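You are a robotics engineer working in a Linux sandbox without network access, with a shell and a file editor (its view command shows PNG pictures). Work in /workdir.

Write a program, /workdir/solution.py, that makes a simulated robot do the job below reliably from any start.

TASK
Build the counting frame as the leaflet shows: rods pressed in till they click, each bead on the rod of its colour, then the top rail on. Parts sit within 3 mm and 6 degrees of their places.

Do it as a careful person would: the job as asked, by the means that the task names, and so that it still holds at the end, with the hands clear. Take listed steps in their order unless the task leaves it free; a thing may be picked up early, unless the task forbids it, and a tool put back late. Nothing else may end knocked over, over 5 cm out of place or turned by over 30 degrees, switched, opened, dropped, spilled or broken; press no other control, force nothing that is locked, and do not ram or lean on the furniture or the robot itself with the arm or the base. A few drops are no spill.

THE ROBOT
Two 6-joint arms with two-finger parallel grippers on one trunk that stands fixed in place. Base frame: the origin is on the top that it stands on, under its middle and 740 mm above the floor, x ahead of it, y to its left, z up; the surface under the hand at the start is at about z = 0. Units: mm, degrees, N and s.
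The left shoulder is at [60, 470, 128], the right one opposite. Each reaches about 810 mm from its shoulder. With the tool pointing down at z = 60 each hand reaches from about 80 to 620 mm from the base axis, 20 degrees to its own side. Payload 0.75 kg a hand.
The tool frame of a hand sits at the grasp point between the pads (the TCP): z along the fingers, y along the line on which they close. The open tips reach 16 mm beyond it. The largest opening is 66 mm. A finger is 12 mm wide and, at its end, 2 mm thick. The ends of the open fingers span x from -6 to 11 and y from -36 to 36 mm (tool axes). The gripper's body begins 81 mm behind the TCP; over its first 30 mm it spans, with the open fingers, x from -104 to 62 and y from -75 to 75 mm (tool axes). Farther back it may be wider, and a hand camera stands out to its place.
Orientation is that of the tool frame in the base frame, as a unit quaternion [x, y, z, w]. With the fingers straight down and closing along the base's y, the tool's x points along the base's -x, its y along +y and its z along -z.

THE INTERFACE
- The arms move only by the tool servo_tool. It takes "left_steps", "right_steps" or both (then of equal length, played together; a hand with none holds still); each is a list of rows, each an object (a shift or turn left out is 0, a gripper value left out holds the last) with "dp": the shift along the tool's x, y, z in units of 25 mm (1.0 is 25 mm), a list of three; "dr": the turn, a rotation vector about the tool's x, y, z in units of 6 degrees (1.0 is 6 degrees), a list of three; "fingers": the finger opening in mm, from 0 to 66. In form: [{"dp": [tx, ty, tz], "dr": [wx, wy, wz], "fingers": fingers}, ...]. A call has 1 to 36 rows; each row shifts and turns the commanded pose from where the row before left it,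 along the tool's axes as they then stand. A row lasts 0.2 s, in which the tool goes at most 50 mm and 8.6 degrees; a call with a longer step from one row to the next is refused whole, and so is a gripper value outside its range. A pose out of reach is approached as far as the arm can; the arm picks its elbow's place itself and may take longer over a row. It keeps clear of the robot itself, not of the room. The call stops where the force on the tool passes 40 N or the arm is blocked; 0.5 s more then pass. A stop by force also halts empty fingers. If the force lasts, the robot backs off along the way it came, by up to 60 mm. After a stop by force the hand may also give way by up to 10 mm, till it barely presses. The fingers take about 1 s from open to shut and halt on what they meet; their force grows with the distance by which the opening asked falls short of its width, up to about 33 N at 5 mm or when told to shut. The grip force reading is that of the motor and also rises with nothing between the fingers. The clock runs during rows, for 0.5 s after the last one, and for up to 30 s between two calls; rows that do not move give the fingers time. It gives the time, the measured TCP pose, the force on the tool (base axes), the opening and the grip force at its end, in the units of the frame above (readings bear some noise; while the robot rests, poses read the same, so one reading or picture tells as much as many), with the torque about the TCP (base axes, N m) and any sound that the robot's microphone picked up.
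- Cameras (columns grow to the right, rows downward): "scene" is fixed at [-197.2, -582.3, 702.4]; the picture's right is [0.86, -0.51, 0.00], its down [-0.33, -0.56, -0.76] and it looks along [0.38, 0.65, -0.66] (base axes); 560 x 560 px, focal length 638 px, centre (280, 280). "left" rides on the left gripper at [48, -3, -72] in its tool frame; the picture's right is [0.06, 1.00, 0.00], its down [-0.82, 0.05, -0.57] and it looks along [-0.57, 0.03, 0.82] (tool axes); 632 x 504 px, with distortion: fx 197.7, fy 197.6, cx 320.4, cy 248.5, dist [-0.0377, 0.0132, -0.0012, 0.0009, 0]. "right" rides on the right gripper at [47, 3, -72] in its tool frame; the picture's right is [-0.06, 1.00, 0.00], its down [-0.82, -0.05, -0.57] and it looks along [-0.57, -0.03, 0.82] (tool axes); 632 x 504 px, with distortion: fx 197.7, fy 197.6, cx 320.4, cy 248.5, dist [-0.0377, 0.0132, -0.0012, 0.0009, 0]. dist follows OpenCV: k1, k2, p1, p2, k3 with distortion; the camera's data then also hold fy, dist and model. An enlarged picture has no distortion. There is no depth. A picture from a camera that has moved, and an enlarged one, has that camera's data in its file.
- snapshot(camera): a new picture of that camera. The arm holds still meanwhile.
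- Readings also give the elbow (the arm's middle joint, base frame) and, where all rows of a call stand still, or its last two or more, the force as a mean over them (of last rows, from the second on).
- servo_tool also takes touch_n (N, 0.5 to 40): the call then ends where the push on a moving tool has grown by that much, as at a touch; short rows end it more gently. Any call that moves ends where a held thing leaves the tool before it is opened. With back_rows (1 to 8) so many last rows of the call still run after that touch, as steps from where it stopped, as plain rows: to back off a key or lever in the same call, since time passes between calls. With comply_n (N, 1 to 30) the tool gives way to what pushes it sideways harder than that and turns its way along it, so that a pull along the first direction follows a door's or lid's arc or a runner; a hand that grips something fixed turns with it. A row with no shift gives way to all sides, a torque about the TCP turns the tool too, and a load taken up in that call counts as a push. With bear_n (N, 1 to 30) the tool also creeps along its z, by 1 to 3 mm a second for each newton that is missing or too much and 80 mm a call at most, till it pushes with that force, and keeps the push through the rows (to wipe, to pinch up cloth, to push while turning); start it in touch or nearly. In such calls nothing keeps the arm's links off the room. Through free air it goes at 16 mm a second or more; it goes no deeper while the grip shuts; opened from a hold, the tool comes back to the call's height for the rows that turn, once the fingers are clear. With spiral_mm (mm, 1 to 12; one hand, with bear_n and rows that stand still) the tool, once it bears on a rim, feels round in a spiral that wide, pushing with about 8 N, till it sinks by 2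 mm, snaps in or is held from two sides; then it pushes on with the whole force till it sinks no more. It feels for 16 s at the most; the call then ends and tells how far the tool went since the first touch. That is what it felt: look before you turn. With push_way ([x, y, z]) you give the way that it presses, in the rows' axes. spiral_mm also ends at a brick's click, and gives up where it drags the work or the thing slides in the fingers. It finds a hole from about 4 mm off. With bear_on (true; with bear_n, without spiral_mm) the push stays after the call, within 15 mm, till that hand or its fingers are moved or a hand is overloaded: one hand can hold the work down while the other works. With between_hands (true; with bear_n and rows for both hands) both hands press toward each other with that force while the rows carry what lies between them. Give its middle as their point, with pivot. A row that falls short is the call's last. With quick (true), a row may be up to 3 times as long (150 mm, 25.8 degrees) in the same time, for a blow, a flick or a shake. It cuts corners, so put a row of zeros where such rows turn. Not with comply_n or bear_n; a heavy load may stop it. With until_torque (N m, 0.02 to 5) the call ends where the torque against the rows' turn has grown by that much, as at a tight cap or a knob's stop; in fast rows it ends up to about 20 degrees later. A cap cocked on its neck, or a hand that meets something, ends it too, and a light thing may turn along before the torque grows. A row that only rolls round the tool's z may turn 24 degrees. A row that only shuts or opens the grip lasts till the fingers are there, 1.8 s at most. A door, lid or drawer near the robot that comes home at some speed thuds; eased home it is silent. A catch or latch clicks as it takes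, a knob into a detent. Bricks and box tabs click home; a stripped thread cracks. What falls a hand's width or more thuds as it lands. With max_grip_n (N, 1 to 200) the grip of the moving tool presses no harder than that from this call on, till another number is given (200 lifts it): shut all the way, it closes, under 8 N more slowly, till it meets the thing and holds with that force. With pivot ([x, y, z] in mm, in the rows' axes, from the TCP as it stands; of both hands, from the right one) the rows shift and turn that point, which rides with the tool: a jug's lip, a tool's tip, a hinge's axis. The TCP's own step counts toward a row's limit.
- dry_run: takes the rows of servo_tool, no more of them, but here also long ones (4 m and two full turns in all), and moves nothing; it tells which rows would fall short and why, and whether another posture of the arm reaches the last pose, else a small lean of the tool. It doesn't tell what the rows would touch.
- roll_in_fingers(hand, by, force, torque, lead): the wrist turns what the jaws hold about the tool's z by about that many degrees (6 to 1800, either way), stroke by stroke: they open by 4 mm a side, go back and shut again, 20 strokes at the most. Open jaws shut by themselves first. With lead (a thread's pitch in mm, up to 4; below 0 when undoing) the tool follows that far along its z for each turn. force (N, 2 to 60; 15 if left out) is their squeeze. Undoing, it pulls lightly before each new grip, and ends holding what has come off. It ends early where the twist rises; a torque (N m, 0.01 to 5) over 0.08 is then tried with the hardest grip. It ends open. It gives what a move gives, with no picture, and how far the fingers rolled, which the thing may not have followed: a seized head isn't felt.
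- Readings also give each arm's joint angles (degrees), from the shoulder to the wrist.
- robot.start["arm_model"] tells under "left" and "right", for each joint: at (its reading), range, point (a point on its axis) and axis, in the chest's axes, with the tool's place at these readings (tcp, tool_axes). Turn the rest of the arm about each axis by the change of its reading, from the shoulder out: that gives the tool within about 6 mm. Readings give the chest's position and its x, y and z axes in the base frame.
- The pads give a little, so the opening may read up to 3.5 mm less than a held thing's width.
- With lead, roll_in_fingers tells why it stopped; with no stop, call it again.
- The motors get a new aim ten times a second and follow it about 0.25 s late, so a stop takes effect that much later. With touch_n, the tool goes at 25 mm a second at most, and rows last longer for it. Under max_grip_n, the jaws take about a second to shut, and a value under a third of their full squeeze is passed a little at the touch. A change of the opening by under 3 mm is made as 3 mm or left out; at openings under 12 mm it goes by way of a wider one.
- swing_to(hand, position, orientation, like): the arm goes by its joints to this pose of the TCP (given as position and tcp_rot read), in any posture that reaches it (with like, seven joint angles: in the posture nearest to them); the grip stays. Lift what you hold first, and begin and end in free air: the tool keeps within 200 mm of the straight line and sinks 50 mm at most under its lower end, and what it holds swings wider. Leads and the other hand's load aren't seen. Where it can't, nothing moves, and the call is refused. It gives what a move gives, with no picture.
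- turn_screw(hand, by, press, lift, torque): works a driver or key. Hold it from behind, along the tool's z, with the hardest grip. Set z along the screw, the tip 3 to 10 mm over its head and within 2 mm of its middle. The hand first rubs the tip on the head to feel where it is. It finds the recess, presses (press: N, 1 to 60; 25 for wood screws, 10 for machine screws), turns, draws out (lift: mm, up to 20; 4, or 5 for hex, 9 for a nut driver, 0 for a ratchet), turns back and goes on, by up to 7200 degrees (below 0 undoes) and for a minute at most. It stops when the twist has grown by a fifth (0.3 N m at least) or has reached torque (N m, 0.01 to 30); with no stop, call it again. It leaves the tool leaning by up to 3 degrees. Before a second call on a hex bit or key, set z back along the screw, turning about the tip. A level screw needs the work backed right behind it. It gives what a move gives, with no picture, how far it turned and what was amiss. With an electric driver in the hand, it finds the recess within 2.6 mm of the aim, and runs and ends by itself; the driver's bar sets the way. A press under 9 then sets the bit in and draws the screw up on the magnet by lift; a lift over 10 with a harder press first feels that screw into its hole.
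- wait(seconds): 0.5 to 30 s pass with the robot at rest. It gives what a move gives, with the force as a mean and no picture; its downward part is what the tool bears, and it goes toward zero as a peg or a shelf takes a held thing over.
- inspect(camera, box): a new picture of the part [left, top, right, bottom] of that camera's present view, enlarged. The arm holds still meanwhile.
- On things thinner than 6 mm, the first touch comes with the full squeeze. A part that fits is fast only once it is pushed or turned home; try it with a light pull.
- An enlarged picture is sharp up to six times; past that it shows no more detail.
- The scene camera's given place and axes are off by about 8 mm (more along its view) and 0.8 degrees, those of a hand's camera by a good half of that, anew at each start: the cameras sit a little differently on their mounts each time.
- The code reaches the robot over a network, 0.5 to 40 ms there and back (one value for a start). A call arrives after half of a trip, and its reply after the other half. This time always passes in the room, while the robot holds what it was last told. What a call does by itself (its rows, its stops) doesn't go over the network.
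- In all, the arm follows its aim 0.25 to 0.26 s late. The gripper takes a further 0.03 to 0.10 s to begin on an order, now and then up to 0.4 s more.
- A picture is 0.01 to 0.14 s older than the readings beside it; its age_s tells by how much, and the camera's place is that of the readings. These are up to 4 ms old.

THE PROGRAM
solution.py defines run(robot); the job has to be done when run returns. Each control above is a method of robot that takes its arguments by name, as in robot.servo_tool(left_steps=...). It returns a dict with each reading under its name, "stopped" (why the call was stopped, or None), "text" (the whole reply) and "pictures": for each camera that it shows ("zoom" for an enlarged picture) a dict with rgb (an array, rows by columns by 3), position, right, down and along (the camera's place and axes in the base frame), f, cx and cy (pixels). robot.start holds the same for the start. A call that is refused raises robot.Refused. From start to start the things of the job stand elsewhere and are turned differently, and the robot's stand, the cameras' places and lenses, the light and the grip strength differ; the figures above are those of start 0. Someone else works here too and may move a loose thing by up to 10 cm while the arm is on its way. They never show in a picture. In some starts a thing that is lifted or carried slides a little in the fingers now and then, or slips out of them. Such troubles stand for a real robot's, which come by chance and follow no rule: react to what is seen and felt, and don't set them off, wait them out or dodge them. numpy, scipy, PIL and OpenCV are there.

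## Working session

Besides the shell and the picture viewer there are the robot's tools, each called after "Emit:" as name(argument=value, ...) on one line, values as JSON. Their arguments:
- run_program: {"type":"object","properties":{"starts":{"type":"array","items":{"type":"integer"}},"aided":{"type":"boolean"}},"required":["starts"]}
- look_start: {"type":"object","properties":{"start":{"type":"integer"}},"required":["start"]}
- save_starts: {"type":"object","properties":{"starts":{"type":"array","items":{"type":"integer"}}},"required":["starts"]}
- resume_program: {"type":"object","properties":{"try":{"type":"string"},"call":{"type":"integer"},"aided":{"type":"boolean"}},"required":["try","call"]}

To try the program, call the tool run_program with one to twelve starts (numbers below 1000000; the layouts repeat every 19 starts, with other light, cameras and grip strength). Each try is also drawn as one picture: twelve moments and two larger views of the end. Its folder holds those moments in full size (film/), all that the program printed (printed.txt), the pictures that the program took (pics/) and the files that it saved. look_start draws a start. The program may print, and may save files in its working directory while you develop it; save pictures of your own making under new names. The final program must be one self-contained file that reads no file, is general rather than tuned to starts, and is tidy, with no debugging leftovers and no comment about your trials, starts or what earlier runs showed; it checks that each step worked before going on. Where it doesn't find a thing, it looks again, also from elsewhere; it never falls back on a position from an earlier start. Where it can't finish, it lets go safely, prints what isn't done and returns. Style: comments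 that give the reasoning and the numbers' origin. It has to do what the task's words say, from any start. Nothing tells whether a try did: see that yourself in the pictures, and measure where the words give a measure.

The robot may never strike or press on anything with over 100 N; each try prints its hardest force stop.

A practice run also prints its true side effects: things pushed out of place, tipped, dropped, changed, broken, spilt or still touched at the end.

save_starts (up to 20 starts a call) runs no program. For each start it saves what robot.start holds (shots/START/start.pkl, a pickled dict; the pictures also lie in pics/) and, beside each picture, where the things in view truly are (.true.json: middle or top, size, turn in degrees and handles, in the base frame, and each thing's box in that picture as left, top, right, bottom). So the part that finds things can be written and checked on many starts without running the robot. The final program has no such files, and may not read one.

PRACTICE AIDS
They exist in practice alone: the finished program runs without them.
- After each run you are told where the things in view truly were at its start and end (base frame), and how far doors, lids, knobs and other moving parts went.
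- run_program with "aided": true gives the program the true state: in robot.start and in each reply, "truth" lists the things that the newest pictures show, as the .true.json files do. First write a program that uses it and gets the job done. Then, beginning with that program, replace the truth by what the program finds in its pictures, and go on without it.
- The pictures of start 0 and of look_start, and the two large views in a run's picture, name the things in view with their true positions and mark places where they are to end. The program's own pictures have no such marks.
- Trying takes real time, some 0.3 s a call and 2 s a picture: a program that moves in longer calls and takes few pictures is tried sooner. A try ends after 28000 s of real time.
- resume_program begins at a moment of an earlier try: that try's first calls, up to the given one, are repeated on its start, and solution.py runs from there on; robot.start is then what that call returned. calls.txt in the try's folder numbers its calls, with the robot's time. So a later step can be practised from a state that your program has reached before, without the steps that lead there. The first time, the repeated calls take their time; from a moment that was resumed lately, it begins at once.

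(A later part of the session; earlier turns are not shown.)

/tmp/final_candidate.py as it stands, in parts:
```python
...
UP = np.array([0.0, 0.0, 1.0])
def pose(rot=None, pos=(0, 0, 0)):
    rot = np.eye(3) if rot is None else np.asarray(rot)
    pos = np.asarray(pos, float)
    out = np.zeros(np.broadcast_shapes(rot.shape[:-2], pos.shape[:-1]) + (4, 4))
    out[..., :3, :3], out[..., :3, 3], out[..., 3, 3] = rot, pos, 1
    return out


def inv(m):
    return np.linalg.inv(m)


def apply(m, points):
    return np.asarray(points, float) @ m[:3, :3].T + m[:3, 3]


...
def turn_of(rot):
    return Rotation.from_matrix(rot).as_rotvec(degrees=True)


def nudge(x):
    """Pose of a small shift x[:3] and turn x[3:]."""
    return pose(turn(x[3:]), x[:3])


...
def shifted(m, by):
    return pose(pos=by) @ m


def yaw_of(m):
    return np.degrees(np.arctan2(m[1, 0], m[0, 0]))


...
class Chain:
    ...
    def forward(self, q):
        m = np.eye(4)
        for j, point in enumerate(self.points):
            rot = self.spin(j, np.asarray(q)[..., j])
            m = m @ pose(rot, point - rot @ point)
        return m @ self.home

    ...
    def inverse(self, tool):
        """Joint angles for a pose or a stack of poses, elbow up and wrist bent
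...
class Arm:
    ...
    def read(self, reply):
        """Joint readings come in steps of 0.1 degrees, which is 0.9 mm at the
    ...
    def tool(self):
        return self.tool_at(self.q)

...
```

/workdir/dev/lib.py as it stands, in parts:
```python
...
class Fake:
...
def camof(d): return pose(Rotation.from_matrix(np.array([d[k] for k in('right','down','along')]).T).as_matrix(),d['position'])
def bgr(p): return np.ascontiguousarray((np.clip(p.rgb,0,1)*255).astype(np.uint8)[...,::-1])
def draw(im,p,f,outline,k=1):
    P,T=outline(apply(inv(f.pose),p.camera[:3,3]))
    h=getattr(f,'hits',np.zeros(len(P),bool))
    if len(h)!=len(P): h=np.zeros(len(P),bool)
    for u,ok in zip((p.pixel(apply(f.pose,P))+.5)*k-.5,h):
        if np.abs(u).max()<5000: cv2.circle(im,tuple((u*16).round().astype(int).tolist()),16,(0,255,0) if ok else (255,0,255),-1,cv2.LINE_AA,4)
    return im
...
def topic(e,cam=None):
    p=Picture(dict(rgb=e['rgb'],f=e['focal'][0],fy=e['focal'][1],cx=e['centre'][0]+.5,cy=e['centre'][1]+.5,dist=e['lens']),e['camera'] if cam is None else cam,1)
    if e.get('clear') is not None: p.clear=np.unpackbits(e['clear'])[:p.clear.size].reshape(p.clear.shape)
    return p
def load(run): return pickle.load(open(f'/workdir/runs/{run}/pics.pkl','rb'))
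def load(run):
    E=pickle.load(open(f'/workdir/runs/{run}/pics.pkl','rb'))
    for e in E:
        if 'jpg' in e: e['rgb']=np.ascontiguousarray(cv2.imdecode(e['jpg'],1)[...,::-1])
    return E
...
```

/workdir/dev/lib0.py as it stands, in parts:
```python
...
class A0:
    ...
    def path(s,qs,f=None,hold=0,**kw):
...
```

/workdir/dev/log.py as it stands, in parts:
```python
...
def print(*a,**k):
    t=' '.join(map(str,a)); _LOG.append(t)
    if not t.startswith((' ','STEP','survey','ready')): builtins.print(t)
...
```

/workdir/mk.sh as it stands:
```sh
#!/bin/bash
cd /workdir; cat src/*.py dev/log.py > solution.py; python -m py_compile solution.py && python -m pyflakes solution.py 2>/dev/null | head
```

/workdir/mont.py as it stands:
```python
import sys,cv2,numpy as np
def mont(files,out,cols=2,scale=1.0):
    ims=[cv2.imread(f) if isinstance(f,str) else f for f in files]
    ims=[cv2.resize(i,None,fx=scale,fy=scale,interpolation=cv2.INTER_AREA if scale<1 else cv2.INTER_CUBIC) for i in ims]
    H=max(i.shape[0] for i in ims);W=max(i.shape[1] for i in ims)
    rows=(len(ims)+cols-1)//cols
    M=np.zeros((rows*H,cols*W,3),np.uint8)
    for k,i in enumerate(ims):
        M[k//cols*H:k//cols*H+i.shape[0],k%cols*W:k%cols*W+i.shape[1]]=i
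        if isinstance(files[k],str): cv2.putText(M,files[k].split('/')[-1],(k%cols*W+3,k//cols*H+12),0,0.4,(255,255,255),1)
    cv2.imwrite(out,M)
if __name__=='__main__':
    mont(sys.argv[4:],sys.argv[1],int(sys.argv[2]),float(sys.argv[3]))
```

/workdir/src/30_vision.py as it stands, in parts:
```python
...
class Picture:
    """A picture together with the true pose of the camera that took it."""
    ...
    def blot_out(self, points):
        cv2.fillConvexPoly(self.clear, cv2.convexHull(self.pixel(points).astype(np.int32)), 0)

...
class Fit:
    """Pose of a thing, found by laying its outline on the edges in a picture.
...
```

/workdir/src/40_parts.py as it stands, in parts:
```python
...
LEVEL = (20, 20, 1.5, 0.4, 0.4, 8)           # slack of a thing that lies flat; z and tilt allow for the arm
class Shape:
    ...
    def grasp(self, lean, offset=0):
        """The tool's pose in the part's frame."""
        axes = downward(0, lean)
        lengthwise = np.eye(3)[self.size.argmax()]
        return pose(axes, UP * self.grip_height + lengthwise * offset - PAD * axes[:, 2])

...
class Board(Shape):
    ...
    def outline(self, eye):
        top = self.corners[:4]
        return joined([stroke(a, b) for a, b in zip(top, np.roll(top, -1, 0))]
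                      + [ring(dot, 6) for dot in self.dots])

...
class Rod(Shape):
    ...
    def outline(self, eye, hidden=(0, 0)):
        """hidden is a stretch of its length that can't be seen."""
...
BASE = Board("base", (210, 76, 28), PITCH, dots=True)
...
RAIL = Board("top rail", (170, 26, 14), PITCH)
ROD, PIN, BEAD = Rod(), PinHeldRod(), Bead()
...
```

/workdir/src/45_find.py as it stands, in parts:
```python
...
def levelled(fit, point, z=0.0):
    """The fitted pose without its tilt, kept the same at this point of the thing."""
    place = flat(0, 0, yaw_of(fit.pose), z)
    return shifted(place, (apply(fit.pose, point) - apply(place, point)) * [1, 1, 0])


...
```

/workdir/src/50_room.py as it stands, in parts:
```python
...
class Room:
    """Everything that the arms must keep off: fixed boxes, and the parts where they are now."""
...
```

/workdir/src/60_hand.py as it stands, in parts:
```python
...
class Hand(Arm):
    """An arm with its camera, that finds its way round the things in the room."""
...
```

View /workdir/v/a.png

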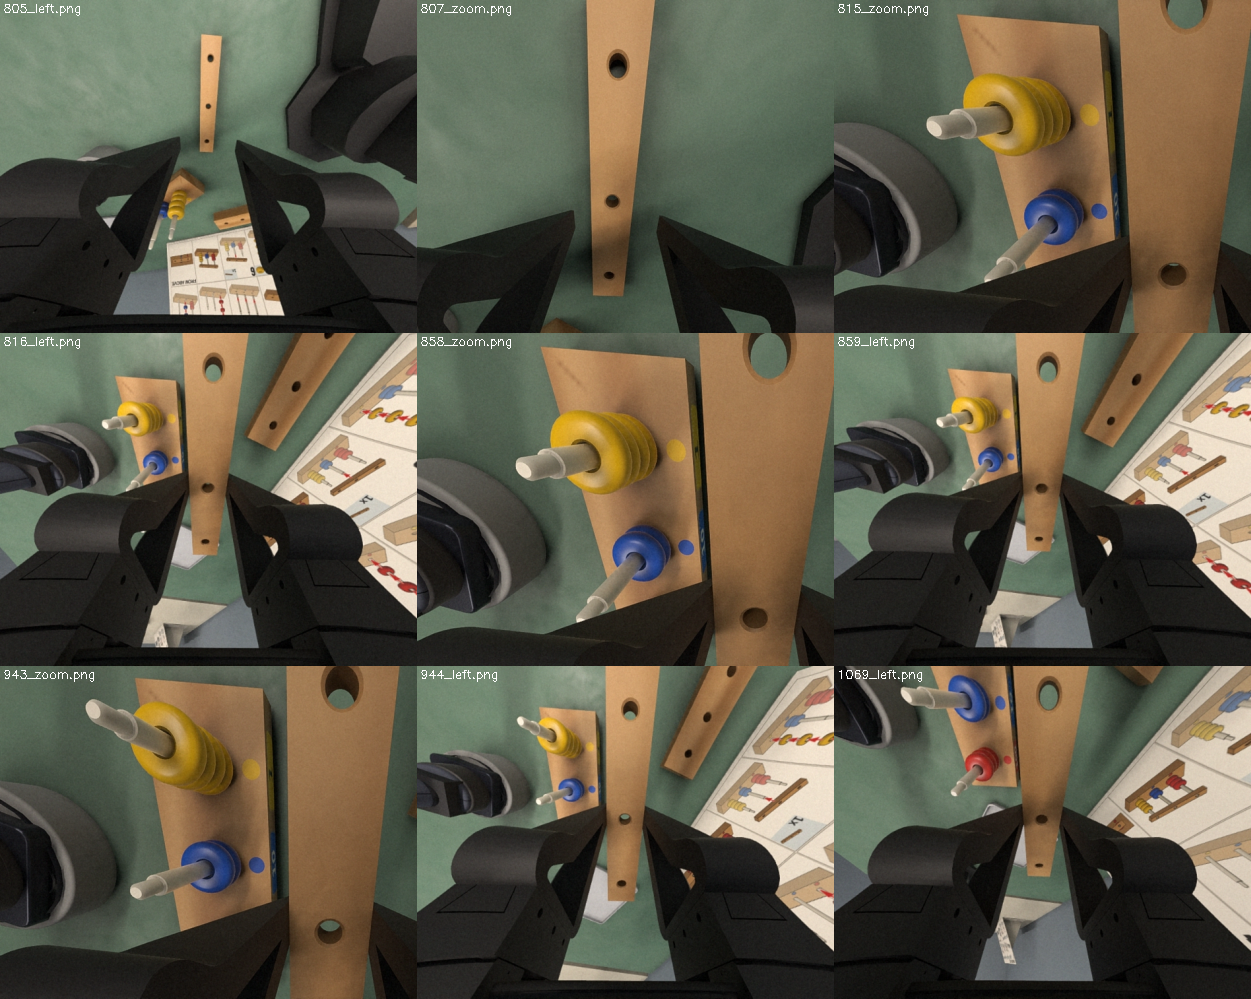

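```bash
cd /workdir && sed -i '1{/^$/d}' src/30_vision.py && ./mk.sh; echo ok
```

```text
ok
```

Emit:
run_program(starts=[1900])

```text
start 1900: the program ran to its end; ended at 615 s after 657 calls; force stops 0; side effects: none; picture: runs/041_start1900/film.png
truly, at the start (base frame, mm): counting frame base middle [137.0, 50.0, 14.0], turned 110.0 degrees; top rail middle [-34.0, 193.0, 7.0], turned 153.0 degrees; bead middle [190.0, -144.0, 12.0], turned -104.0 degrees; bead middle [173.0, -197.0, 12.0], turned -104.0 degrees; bead middle [161.0, -251.0, 12.0], turned -104.0 degrees; bead middle [242.0, -154.0, 12.0], turned -104.0 degrees; bead middle [235.0, -210.0, 12.0], turned -104.0 degrees; bead middle [215.0, -268.0, 12.0], turned -104.0 degrees; bead middle [304.0, -170.0, 12.0], turned -104.0 degrees; bead middle [289.0, -228.0, 12.0], turned -104.0 degrees; bead middle [273.0, -281.0, 12.0], turned -104.0 degrees; rod middle [286.0, 268.0, 69.0], turned -90.0 degrees; rod middle [286.0, 218.0, 69.0], turned -90.0 degrees; rod middle [287.0, 168.0, 69.0], turned -90.0 degrees; leaflet middle [470.0, 106.0, 133.0], turned -91.0 degrees; rod block middle [286.0, 218.0, 14.0], turned -90.0 degrees
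truly, at the end (base frame, mm): counting frame base middle [137.0, 50.0, 14.0], turned 110.0 degrees; top rail middle [136.0, 50.0, 123.0], turned 110.0 degrees; bead middle [116.0, 108.0, 81.0], turned -98.0 degrees; bead middle [159.0, -8.0, 51.0], turned -38.0 degrees; bead middle [137.0, 49.0, 36.0], turned -98.0 degrees; bead middle [159.0, -8.0, 36.0], turned -98.0 degrees; bead middle [116.0, 108.0, 51.0], turned -39.0 degrees; bead middle [116.0, 108.0, 36.0], turned -89.0 degrees; bead middle [137.0, 49.0, 51.0], turned -54.0 degrees; bead middle [116.0, 107.0, 66.0], turned -8.0 degrees; bead middle [158.0, -8.0, 66.0], turned -68.0 degrees; rod middle [116.0, 108.0, 70.0], turned -129.0 degrees; rod middle [137.0, 50.0, 70.0], turned -99.0 degrees; rod middle [158.0, -9.0, 70.0], turned -98.0 degrees; rod block middle [284.0, 221.0, 14.0], turned -89.0 degrees; bead tray middle [231.0, -212.0, 6.0], turned -104.0 degrees
The counting frame is built.
```

Emit:
save_starts(starts=[1900])

```text
shots/1900: start.pkl, pics/000_scene.true.json, pics/000_right.true.json, pics/000_left.true.json
```

```bash
cd /workdir && export PYTHONPATH=dev:$PYTHONPATH && head -1 runs/041_start1900/log.txt; tail -12 runs/041_start1900/log.txt | cut -c1-250; cat > dev/t50.py <<'E'
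from lib import *
import json
from PIL import Image
S=pickle.load(open('shots/1900/start.pkl','rb')); room=Room(); h=Hand(Fake(S),'left',room)
E=load('041_start1900'); L=[e for e in E[20:] if e['side']=='left']
h.mount=inv(L[0]['tool'])@L[0]['camera']
def res(x): return np.concatenate([(inv(e['tool'])@nudge(x[6:])@h.chain.forward(e['q']+x[:6])-np.eye(4))[:3].ravel()*np.tile([100,100,100,1],3) for e in L])
x=least_squares(res,np.zeros(12)); h.zero,h.stand=x.x[:6],nudge(x.x[6:])
base0=[e['fit'] for e in E if e.get('shape')=='base'][-1]
def pic(n):
    d=json.load(open(f'runs/040_start1900/pics/{n}.json')); d['rgb']=np.array(Image.open(f'runs/040_start1900/pics/{n}.png').convert('RGB'))
    h.q=h.chain.inverse(camof(d)@inv(h.drawn_mount)); return Picture(d,h.tool@h.mount,h.gains)
if __name__=='__main__':
  print(x.cost,h.zero,base0[:3,3],yaw_of(base0)); ims=[]
  base=shifted(base0,(-1,3,0))
  for a,b in(('815_zoom','816_left'),('828_zoom','829_left'),('844_zoom','845_left'),('858_zoom','859_left'),('943_zoom','944_left'),('957_zoom','958_left'),('985_zoom','986_left'),('1068_left','1069_left')):
    p=pic(b); tool=h.tool
    g=inv(RAIL.grasp(0)); best=None
    fits=[Fit(p,RAIL.held_outline,tool@inv(RAIL.grasp(l)),(4,1,4,1.5,5,1.5),3,UP*7,(x,0,z)) for l in(-10,0,10) for x in(0,-5,5) for z in(0,-5,5)]
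    r=max(fits,key=lambda f:f.support-.03*f.stray); held=inv(tool)@r.pose
    q=pic(a); q.blot_out(apply(r.pose,(RAIL.cloud-UP*7)*(1+5/RAIL.size)+UP*7))
    f=Fit(q,BASE.outline,base,LEVEL,6); base=levelled(f,BASE.holes[1])
    rods=[Fit(q,lambda eye:ROD.outline(eye,hidden=(-1,90)),base@pose(pos=(k*62,0,8)),(4,4,.5,.3,.3,.01),3,UP*115) for k in(-1,0,1)]
    print(a,'base',base[:2,3],round(yaw_of(base),2),'sup %.2f'%f.support,'z',f.pose[2,3].round(1),'doubt',f.doubt[[0,1,5]],'| rail sup %.2f'%r.support,held[:3,3],turn_of(held[:3,:3]@RAIL.grasp(0)[:3,:3]))
    print('      pins',[(round(o.support,2),(apply(inv(base)@o.pose,UP*120)-(k*62,0,128)).round(1).tolist()) for k,o in zip((-1,0,1),rods) if o.support>.3],'q',h.q.round())
    if a in('815_zoom','943_zoom','1068_left'): ims+=[draw(bgr(q),q,f,BASE.outline),draw(bgr(p),p,r,RAIL.held_outline)]
  mont(ims[::2]+ims[1::2],'/workdir/v/a.png',3,.75)
E
python dev/t50.py
```

```text
ready [[0.0, -0.1, -0.5, -3.4, -2.8, -0.4], [1.3, -0.4, -0.1, -2.1, 2.8, -0.2]] [155.31  52.07] 110.57851184248238
STEP top rail t 556.8
  pick top rail left lean 0 at [-20.14 193.01   0.  ] [107.   2. 132.   3.  49.  81.]
   [96] locate top rail: sup 0.97 d [ 1.25 -1.84  0.6 ] [-0.03  0.43  0.21]
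   trim False [ 1.51 -0.85  1.36] [ 0.54 -1.02 -1.13]
   [97] locate base: n 1 d [-0.67 -0.89  0.  ] 0.28
   [98] grip: sup 0.88 d [-1.67  0.19 -1.21] [-0.18  1.11  0.11] tip [-1.81  0.16 -1.2 ] w 25.2 g 32.6
   trim True [ 0.07 -0.23 -0.48] [0.21 0.11 0.07]
   lower -2.7 click False F [-0.8  5.3  1.2] lat/z/Fz/est: 0.5/16/-2/0 0.1/16/4/3 0.6/12/2/1 0.5/10/-0/1 0.5/7/0/-0 0.5/6/4/1 0.6/2/1/-0 tilt [ 0.04 -0.03 -0.01]
   lower 4.7 click False F [-1.5  7.3 12.8] lat/z/Fz/est: 0.6/1/3/1 0.7/-0/2/3 0.6/-0/8/6 0.5/-0/13/9 0.6/-0/13/12 tilt [ 0.37 -0.01  0.07]
   [99] locate base: n 1 d [0.32 0.48 0.  ] 0.0
   [100] locate top rail: sup 0.81 d [ 0.06 -0.83 -0.62] [ 0.01  0.17 -0.06]
The counting frame is built.
6.5508398296214186e-21 [ 0.42 -0.07 -0.54 -3.45 -2.81 -0.43] [155.16  51.4    0.  ] 110.89736737389224
815_zoom base [152.54  54.19] 110.59 sup 0.59 z 0.2 doubt [0.1  0.18 0.08] | rail sup 0.84 [ 1.03  0.17 19.63] [ 0.16  0.45 -0.2 ]
      pins [(np.float64(0.48), [0.1, -0.9, -0.0]), (np.float64(0.93), [0.3, -1.1, 0.1])] q [66.  7. 92.  3. 85. -2.]
828_zoom base [152.36  54.43] 110.62 sup 0.58 z 0.3 doubt [0.09 0.18 0.09] | rail sup 0.85 [ 1.11  0.14 19.68] [ 0.09  1.55 -0.1 ]
      pins [(np.float64(0.61), [0.0, -0.9, -0.2]), (np.float64(0.89), [0.3, -1.2, 0.1])] q [67.  7. 92.  3. 84. -3.]
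844_zoom base [152.81  54.45] 110.59 sup 0.45 z 0.2 doubt [0.09 0.17 0.09] | rail sup 0.86 [ 1.19  0.1  19.66] [0.04 2.4  0.04]
      pins [(np.float64(0.76), [0.2, -1.0, -0.1]), (np.float64(0.9), [0.3, -1.1, 0.0])] q [66.  6. 93.  3. 83. -3.]
858_zoom base [152.56  54.08] 110.6 sup 0.42 z 0.2 doubt [0.09 0.17 0.08] | rail sup 0.85 [ 1.31  0.13 19.69] [-0.07  3.64  0.13]
      pins [(np.float64(0.64), [0.1, -1.0, -0.1]), (np.float64(0.97), [0.3, -1.2, 0.1])] q [67.  6. 94.  3. 82. -2.]
943_zoom base [151.9   55.25] 110.59 sup 0.61 z 0.1 doubt [0.11 0.2  0.08] | rail sup 0.87 [-1.26  0.12 20.77] [  0.36 -10.73   0.  ]
      pins [(np.float64(1.0), [0.4, -1.3, 0.2]), (np.float64(0.93), [0.4, -1.3, 0.1])] q [ 67.  20.  73.   2. 100.  -2.]
957_zoom base [152.07  55.29] 110.58 sup 0.59 z -0.0 doubt [0.11 0.21 0.08] | rail sup 0.88 [-1.1   0.08 20.79] [ 0.32 -9.58  0.01]
      pins [(np.float64(0.93), [0.4, -1.4, 0.0]), (np.float64(0.97), [0.4, -1.5, 0.0])] q [ 67.  21.  73.   2. 101.  -2.]
985_zoom base [152.08  55.27] 110.59 sup 0.62 z 0.2 doubt [0.12 0.21 0.08] | rail sup 0.87 [-0.9  0.1 20.9] [ 0.15 -7.45  0.09]
      pins [(np.float64(0.89), [0.3, -1.1, -0.1]), (np.float64(0.97), [0.4, -1.3, 0.1])] q [67. 20. 74.  2. 99. -2.]
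1068_left base [152.79  54.29] 110.46 sup 0.34 z 0.5 doubt [0.24 0.36 0.21] | rail sup 0.83 [ 4.09  0.13 20.06] [0.05 9.16 0.21]
      pins [(np.float64(0.91), [0.0, -0.8, -0.0]), (np.float64(0.9), [0.2, -1.2, 0.4])] q [67. 17. 78.  3. 78. -2.]
```

```bash
cd /workdir && export PYTHONPATH=dev:$PYTHONPATH && cat > dev/t51.py <<'E'
# rail insertions: pins relative to the located base, and how the lowering went
from lib import *
import re,os
for d in sorted(glob.glob('runs/03[3789]_*')+glob.glob('runs/04[1-9]_*')):
    if not os.path.exists(d+'/log.txt'): continue
    log=open(d+'/log.txt').read().split('\n'); 
    i0=[i for i,l in enumerate(log) if l.startswith('STEP top rail')]
    if not i0: continue
    raw=pickle.load(open(d+'/pics.pkl','rb')); n=None
    for i in range(i0[0],len(log)-3):
        m=re.match(r'   \[(\d+)\] locate base',log[i])
        if m and 'grip' in log[i+1] and 'lower' in log[i+3]:
            e=raw[int(m[1])]; e['rgb']=np.ascontiguousarray(cv2.imdecode(e['jpg'],1)[...,::-1]); q=topic(e); base=e['fit']
            rods=[Fit(q,lambda eye:ROD.outline(eye,hidden=(-1,90)),base@pose(pos=(k*62,0,8)),(4,4,.2,.3,.3,.01),3,UP*115) for k in(-1,0,1)]
            cam=apply(inv(base),e['camera'][:3,3])
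            offs=[(apply(inv(base)@o.pose,UP*120)-(k*62,0,128))[:2].round(1).tolist() if o.support>.7 else None for k,o in zip((-1,0,1),rods)]
            lo=log[i+3]; mx=max(int(t.split('/')[3]) for t in lo.split('est: ')[1].split(' tilt')[0].split())
            nxt=[l for l in log[i+4:i+9] if 'locate base' in l][:1]
            print(d[5:].ljust(13),e['side'][0],cam[:2].round(),offs,'|',lo.split()[1],'maxF',mx,'| after',nxt[0].split(' d ')[1] if nxt else '')
E
python dev/t51.py | cut -c1-150
```

```text
033_start76   l [ 87. -79.] [None, [0.5, -0.4], [0.6, -0.6]] | -1.7 maxF 2 | after [0.22 0.35 0.  ] 0.03
033_start77   l [ 80. -86.] [None, [0.0, -0.2], [-0.0, -0.2]] | 0.3 maxF 1 | after [-0.31 -0.03  0.  ] 0.0
033_start78   l [29. 91.] [None, [0.2, -0.4], [0.1, -0.3]] | -2.1 maxF 2 | after [0.09 0.28 0.  ] -0.14
033_start80   l [ 13. -79.] [None, [0.1, -0.2], [0.2, -0.3]] | -0.5 maxF 1 | after [-0.19 -0.03  0.  ] 0.0
033_start82   l [-11.  90.] [None, [-0.0, -0.3], None] | -0.0 maxF 3 | after [-0.29  0.22  0.  ] 0.0
033_start83   l [ 80. -82.] [None, [0.1, -0.2], [0.0, -0.1]] | -1.3 maxF 2 | after [-0.02  0.15  0.  ] -0.07
033_start85   l [ 71. -86.] [None, None, [0.2, -0.3]] | -0.3 maxF 1 | after [0.12 0.45 0.  ] 0.11
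033_start86   l [-77. -83.] [[-0.2, -0.3], [-0.2, -0.2], None] | -2.6 maxF 2 | after [-0.27  0.14  0.  ] 0.01
033_start87   l [-25. -94.] [[-0.2, 0.2], [-0.0, 0.2], None] | 0.2 maxF 1 | after [0.19 0.15 0.  ] -0.02
033_start88   l [ 73. -77.] [None, [0.0, 0.1], [0.2, 0.1]] | 0.6 maxF 1 | after [0.14 0.2  0.  ] -0.02
033_start90   l [-81. -86.] [[-0.1, -0.1], None, None] | 0.4 maxF 2 | after [ 0.13 -0.07  0.  ] 0.01
033_start92   l [-78. -90.] [[-0.0, 0.2], None, None] | -0.1 maxF 1 | after [-0.49 -0.05  0.  ] 0.05
037_start100  l [ 78. -82.] [None, [-0.3, 0.0], [-0.2, 0.1]] | 0.7 maxF 2 | after [0.09 0.56 0.  ] 0.01
037_start101  l [13. 77.] [None, [0.1, -0.2], None] | -1.9 maxF 2 | after [-0.03  0.31  0.  ] -0.19
037_start103  l [-84. -92.] [[-0.1, -0.2], None, None] | -1.1 maxF 3 | after [ 0.02 -0.22  0.  ] -0.01
037_start107  l [ 56. -77.] [None, [0.0, 0.2], [0.2, 0.2]] | -1.1 maxF 4 | after [-0.03 -0.23  0.  ] 0.05
037_start108  l [ 83. -85.] [None, [0.1, -0.1], [0.2, -0.1]] | 0.5 maxF 3 | after [ 0.09 -0.06  0.  ] -0.09
037_start110  l [-79. -93.] [[0.1, 0.2], None, None] | -0.1 maxF 3 | after [-0.21  0.51  0.  ] -0.04
037_start111  l [-77. -89.] [[-0.2, 0.4], None, None] | 0.2 maxF 1 | after [-0.13 -0.2   0.  ] 0.01
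037_start112  l [-74. -90.] [[-0.2, -0.2], None, None] | -0.3 maxF 3 | after [ 0.12 -0.18  0.  ] 0.04
037_start113  l [-79. -84.] [[-0.0, -0.3], [-0.1, -0.4], None] | -1.2 maxF 1 | after [0.24 0.2  0.  ] -0.07
037_start98   l [-79. -87.] [[0.1, 0.4], [0.4, 0.4], None] | 0.3 maxF 1 | after [-0.08 -0.13  0.  ] 0.09
038_start114  l [ 79. -81.] [None, [-0.3, -0.2], [0.0, -0.2]] | 0.3 maxF 3 | after [0.04 0.4  0.  ] 0.03
038_start115  l [ 78. -85.] [None, None, [0.1, -0.4]] | -0.3 maxF 1 | after [-0.45  0.47  0.  ] -0.0
038_start116  l [31. 91.] [None, [0.3, -0.1], [0.3, -0.1]] | -1.1 maxF 1 | after [ 0.84 -0.46  0.  ] -0.14
038_start118  l [ 18. -81.] [None, [0.1, -0.1], [0.4, -0.2]] | -1.9 maxF 4 | after [ 0.01 -0.07  0.  ] -0.05
038_start120  l [ 3. 83.] [None, [0.3, -0.4], [0.5, -0.4]] | -0.9 maxF 1 | after [0.53 0.1  0.  ] -0.01
038_start121  l [ 81. -86.] [None, None, [-0.1, 0.3]] | -0.8 maxF 2 | after [ 0.17 -0.01  0.  ] -0.09
038_start123  l [ 74. -79.] [None, [0.1, -0.3], [0.1, -0.3]] | -2.9 maxF 3 | after [0.22 0.42 0.  ] -0.1
038_start124  l [-70. -85.] [[-0.1, -0.3], None, None] | -1.6 maxF 2 | after [0.17 0.14 0.  ] 0.05
038_start125  l [-39. -88.] [[-0.1, 0.3], [0.1, 0.4], None] | -0.6 maxF 2 | after [ 0.01 -0.11  0.  ] -0.21
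038_start126  l [ 74. -85.] [None, None, [0.1, 0.3]] | -0.3 maxF 2 | after [ 0.18 -0.    0.  ] -0.06
038_start128  l [-78. -90.] [[-0.2, -0.6], None, None] | -0.4 maxF 1 | after [-0.16  0.29  0.  ] -0.03
038_start130  l [-74.  84.] [[0.1, -0.5], None, None] | 0.2 maxF 3 | after [-0.2  -0.25  0.  ] -0.09
039_start0    l [-20. -79.] [None, [0.1, -0.3], None] | -0.5 maxF 3 | after [0.18 0.09 0.  ] 0.14
039_start1    l [ 73. -82.] [None, None, [0.2, -0.8]] | -0.2 maxF 2 | after [-0.18 -0.09  0.  ] -0.17
039_start13   l [ 74. -82.] [None, None, [0.0, -0.1]] | -3.8 maxF 3 | after [0.13 0.1  0.  ] -0.09
039_start14   l [-32. -88.] [[-0.3, -0.6], [-0.1, -0.6], None] | 0.1 maxF 3 | after [0.01 0.2  0.  ] 0.11
039_start15   l [-77. -90.] [[-0.1, -0.5], None, None] | -1.7 maxF 4 | after [-0.31  0.35  0.  ] -0.09
039_start17   l [-84. -88.] [[-0.0, -0.1], [0.0, -0.2], None] | -0.5 maxF 2 | after [0.08 0.3  0.  ] 0.02
039_start18   l [-76. -89.] [[-0.0, -0.4], None, None] | -2.5 maxF 1 | after [-0.4   0.22  0.  ] -0.04
039_start3    l [-80. -88.] [[0.0, 0.4], [0.3, 0.7], None] | 0.7 maxF 3 | after [0.08 0.02 0.  ] -0.07
039_start7    l [ 77. -84.] [None, [0.1, -0.1], [0.0, -0.1]] | -2.6 maxF 1 | after [ 0.02 -0.17  0.  ] -0.1
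039_start8    l [-81. -89.] [[-0.1, -0.0], None, None] | -2.2 maxF 2 | after [0.09 0.14 0.  ] -0.0
039_start9    l [ 74. -77.] [None, [0.1, -0.2], [0.2, -0.2]] | -0.3 maxF 3 | after [0.38 0.08 0.  ] 0.04
041_start1900 l [ 80. -84.] [None, None, [0.4, -1.0]] | -2.7 maxF 3 | after [0.32 0.48 0.  ] 0.0
```

```bash
cd /workdir && ls -la . src dev | head -120 && wc -l src/*.py
```

```text
.:
total 148
drwxr-xr-x  10 agent agent  4096 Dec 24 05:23 .
drwxr-xr-x  22 root  root   4096 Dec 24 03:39 ..
drwxr-xr-x   2 agent agent  4096 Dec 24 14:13 __pycache__
drwxr-xr-x   2 agent agent  4096 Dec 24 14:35 dev
-rwxr-xr-x   1 agent agent   150 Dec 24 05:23 mk.sh
-rw-r--r--   1 agent agent   742 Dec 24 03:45 mont.py
drwxr-xr-x   2 agent agent  4096 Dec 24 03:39 pics
drwxr-xr-x 156 agent agent  4096 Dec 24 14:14 runs
drwxr-xr-x  22 agent agent  4096 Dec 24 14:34 shots
-rw-r--r--   1 agent agent 96190 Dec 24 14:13 solution.py
drwxr-xr-x   2 agent agent  4096 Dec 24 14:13 src
drwxr-xr-x   3 agent agent  4096 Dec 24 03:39 start0
drwxr-xr-x   2 agent agent  4096 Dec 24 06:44 v

dev:
total 324
drwxr-xr-x  2 agent agent 4096 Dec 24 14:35 .
drwxr-xr-x 10 agent agent 4096 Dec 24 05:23 ..
-rw-r--r--  1 agent agent 1613 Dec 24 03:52 a1.py
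-rw-r--r--  1 agent agent 1270 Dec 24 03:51 a2.py
-rw-r--r--  1 agent agent 1492 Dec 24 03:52 a3.py
-rw-r--r--  1 agent agent  970 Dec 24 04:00 a4.py
-rw-r--r--  1 agent agent 1439 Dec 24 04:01 a5.py
-rw-r--r--  1 agent agent 2341 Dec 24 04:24 aid.py
-rw-r--r--  1 agent agent 1172 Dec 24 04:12 c1.py
-rw-r--r--  1 agent agent 1100 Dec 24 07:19 drop_exp.py
-rw-r--r--  1 agent agent 2473 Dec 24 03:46 e1.py
-rw-r--r--  1 agent agent 1467 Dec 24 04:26 e10.py
-rw-r--r--  1 agent agent 2162 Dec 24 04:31 e11.py
-rw-r--r--  1 agent agent  306 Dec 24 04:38 e12.py
-rw-r--r--  1 agent agent 1172 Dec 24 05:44 e13.py
-rw-r--r--  1 agent agent  747 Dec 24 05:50 e14.py
-rw-r--r--  1 agent agent 1676 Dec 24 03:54 e2.py
-rw-r--r--  1 agent agent 1651 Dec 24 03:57 e3.py
-rw-r--r--  1 agent agent 1676 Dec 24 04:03 e4.py
-rw-r--r--  1 agent agent 1396 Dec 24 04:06 e5.py
-rw-r--r--  1 agent agent 1120 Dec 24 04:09 e6.py
-rw-r--r--  1 agent agent  852 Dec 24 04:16 e7.py
-rw-r--r--  1 agent agent 2267 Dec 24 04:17 e8.py
-rw-r--r--  1 agent agent 2348 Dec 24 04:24 e9.py
-rw-r--r--  1 agent agent  180 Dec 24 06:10 ed.py
-rw-r--r--  1 agent agent 1766 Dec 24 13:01 inject.py
-rw-r--r--  1 agent agent 1396 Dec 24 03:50 kin.py
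-rw-r--r--  1 agent agent 1761 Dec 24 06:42 lib.py
-rw-r--r--  1 agent agent 1779 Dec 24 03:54 lib0.py
-rw-r--r--  1 agent agent 4784 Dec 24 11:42 log.py
-rw-r--r--  1 agent agent  294 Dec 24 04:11 m1.py
-rwxr-xr-x  1 agent agent  414 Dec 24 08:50 mkinj.sh
-rw-r--r--  1 agent agent  576 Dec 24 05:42 mm.py
-rw-r--r--  1 agent agent  723 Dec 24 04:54 mp.py
-rw-r--r--  1 agent agent 1015 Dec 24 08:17 rail_exp.py
-rwxr-xr-x  1 agent agent  369 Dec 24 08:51 show.sh
-rw-r--r--  1 agent agent 1815 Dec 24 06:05 st.py
-rw-r--r--  1 agent agent  820 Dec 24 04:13 t1.py
-rw-r--r--  1 agent agent  633 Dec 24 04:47 t10.py
-rw-r--r--  1 agent agent 2006 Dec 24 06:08 t11.py
-rw-r--r--  1 agent agent 2027 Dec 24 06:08 t11b.py
-rw-r--r--  1 agent agent  975 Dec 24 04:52 t12.py
-rw-r--r--  1 agent agent  753 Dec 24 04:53 t13.py
-rw-r--r--  1 agent agent  612 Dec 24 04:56 t14.py
-rw-r--r--  1 agent agent 1128 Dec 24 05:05 t15.py
-rw-r--r--  1 agent agent  351 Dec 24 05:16 t16.py
-rw-r--r--  1 agent agent  391 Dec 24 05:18 t17.py
-rw-r--r--  1 agent agent  609 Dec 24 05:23 t18.py
-rw-r--r--  1 agent agent 1033 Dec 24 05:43 t19.py
-rw-r--r--  1 agent agent 2678 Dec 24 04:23 t2.py
-rw-r--r--  1 agent agent 1382 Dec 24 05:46 t20.py
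-rw-r--r--  1 agent agent  563 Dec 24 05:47 t21.py
-rw-r--r--  1 agent agent  598 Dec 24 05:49 t22.py
-rw-r--r--  1 agent agent  718 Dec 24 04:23 t3.py
-rw-r--r--  1 agent agent 1465 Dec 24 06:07 t30.py
-rw-r--r--  1 agent agent 1333 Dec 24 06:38 t31.py
-rw-r--r--  1 agent agent 2560 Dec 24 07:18 t32.py
-rw-r--r--  1 agent agent  485 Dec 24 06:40 t33.py
-rw-r--r--  1 agent agent 1071 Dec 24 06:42 t34.py
-rw-r--r--  1 agent agent  873 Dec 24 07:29 t35.py
-rw-r--r--  1 agent agent  528 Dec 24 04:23 t4.py
-rw-r--r--  1 agent agent  709 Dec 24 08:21 t40.py
-rw-r--r--  1 agent agent 1734 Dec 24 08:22 t41.py
-rw-r--r--  1 agent agent 2821 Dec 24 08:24 t42.py
-rw-r--r--  1 agent agent 1536 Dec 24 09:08 t43.py
-rw-r--r--  1 agent agent  583 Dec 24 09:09 t44.py
-rw-r--r--  1 agent agent  498 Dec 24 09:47 t45.py
-rw-r--r--  1 agent agent  955 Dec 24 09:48 t46.py
-rw-r--r--  1 agent agent  422 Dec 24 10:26 t47.py
-rw-r--r--  1 agent agent 4448 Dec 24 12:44 t48.py
-rw-r--r--  1 agent agent 1113 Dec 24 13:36 t49.py
-rw-r--r--  1 agent agent 1941 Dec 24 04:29 t5.py
-rw-r--r--  1 agent agent 2224 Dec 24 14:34 t50.py
-rw-r--r--  1 agent agent 1366 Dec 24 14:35 t51.py
-rw-r--r--  1 agent agent  322 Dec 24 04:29 t6.py
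-rw-r--r--  1 agent agent  973 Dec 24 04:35 t7.py
-rw-r--r--  1 agent agent  975 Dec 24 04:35 t8.py
-rw-r--r--  1 agent agent 1218 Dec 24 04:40 t9.py
-rw-r--r--  1 agent agent 4028 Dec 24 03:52 vis0.py

src:
total 116
drwxr-xr-x  2 agent agent  4096 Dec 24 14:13 .
drwxr-xr-x 10 agent agent  4096 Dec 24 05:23 ..
-rw-r--r--  1 agent agent  3359 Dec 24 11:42 10_geom.py
-rw-r--r--  1 agent agent 14164 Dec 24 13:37 20_arm.py
-rw-r--r--  1 agent agent 11683 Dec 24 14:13 30_vision.py
-rw-r--r--  1 agent agent 10062 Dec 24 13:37 40_parts.py
-rw-r--r--  1 agent agent  5755 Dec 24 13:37 45_find.py
-rw-r--r--  1 agent agent  3269 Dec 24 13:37 50_room.py
-rw-r--r--  1 agent agent 12314 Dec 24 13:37 60_hand.py
-rw-r--r--  1 agent agent  3678 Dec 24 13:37 70_calibrate.py
-rw-r--r--  1 agent agent  6223 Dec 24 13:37 75_plan.py
-rw-r--r--  1 agent agent 20899 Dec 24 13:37 80_job.py
  111 src/10_geom.py
  264 src/20_arm.py
  230 src/30_vision.py
  216 src/40_parts.py
  107 src/45_find.py
   66 src/50_room.py
  233 src/60_hand.py
   75 src/70_calibrate.py
  120 src/75_plan.py
  421 src/80_job.py
 1843 total
```

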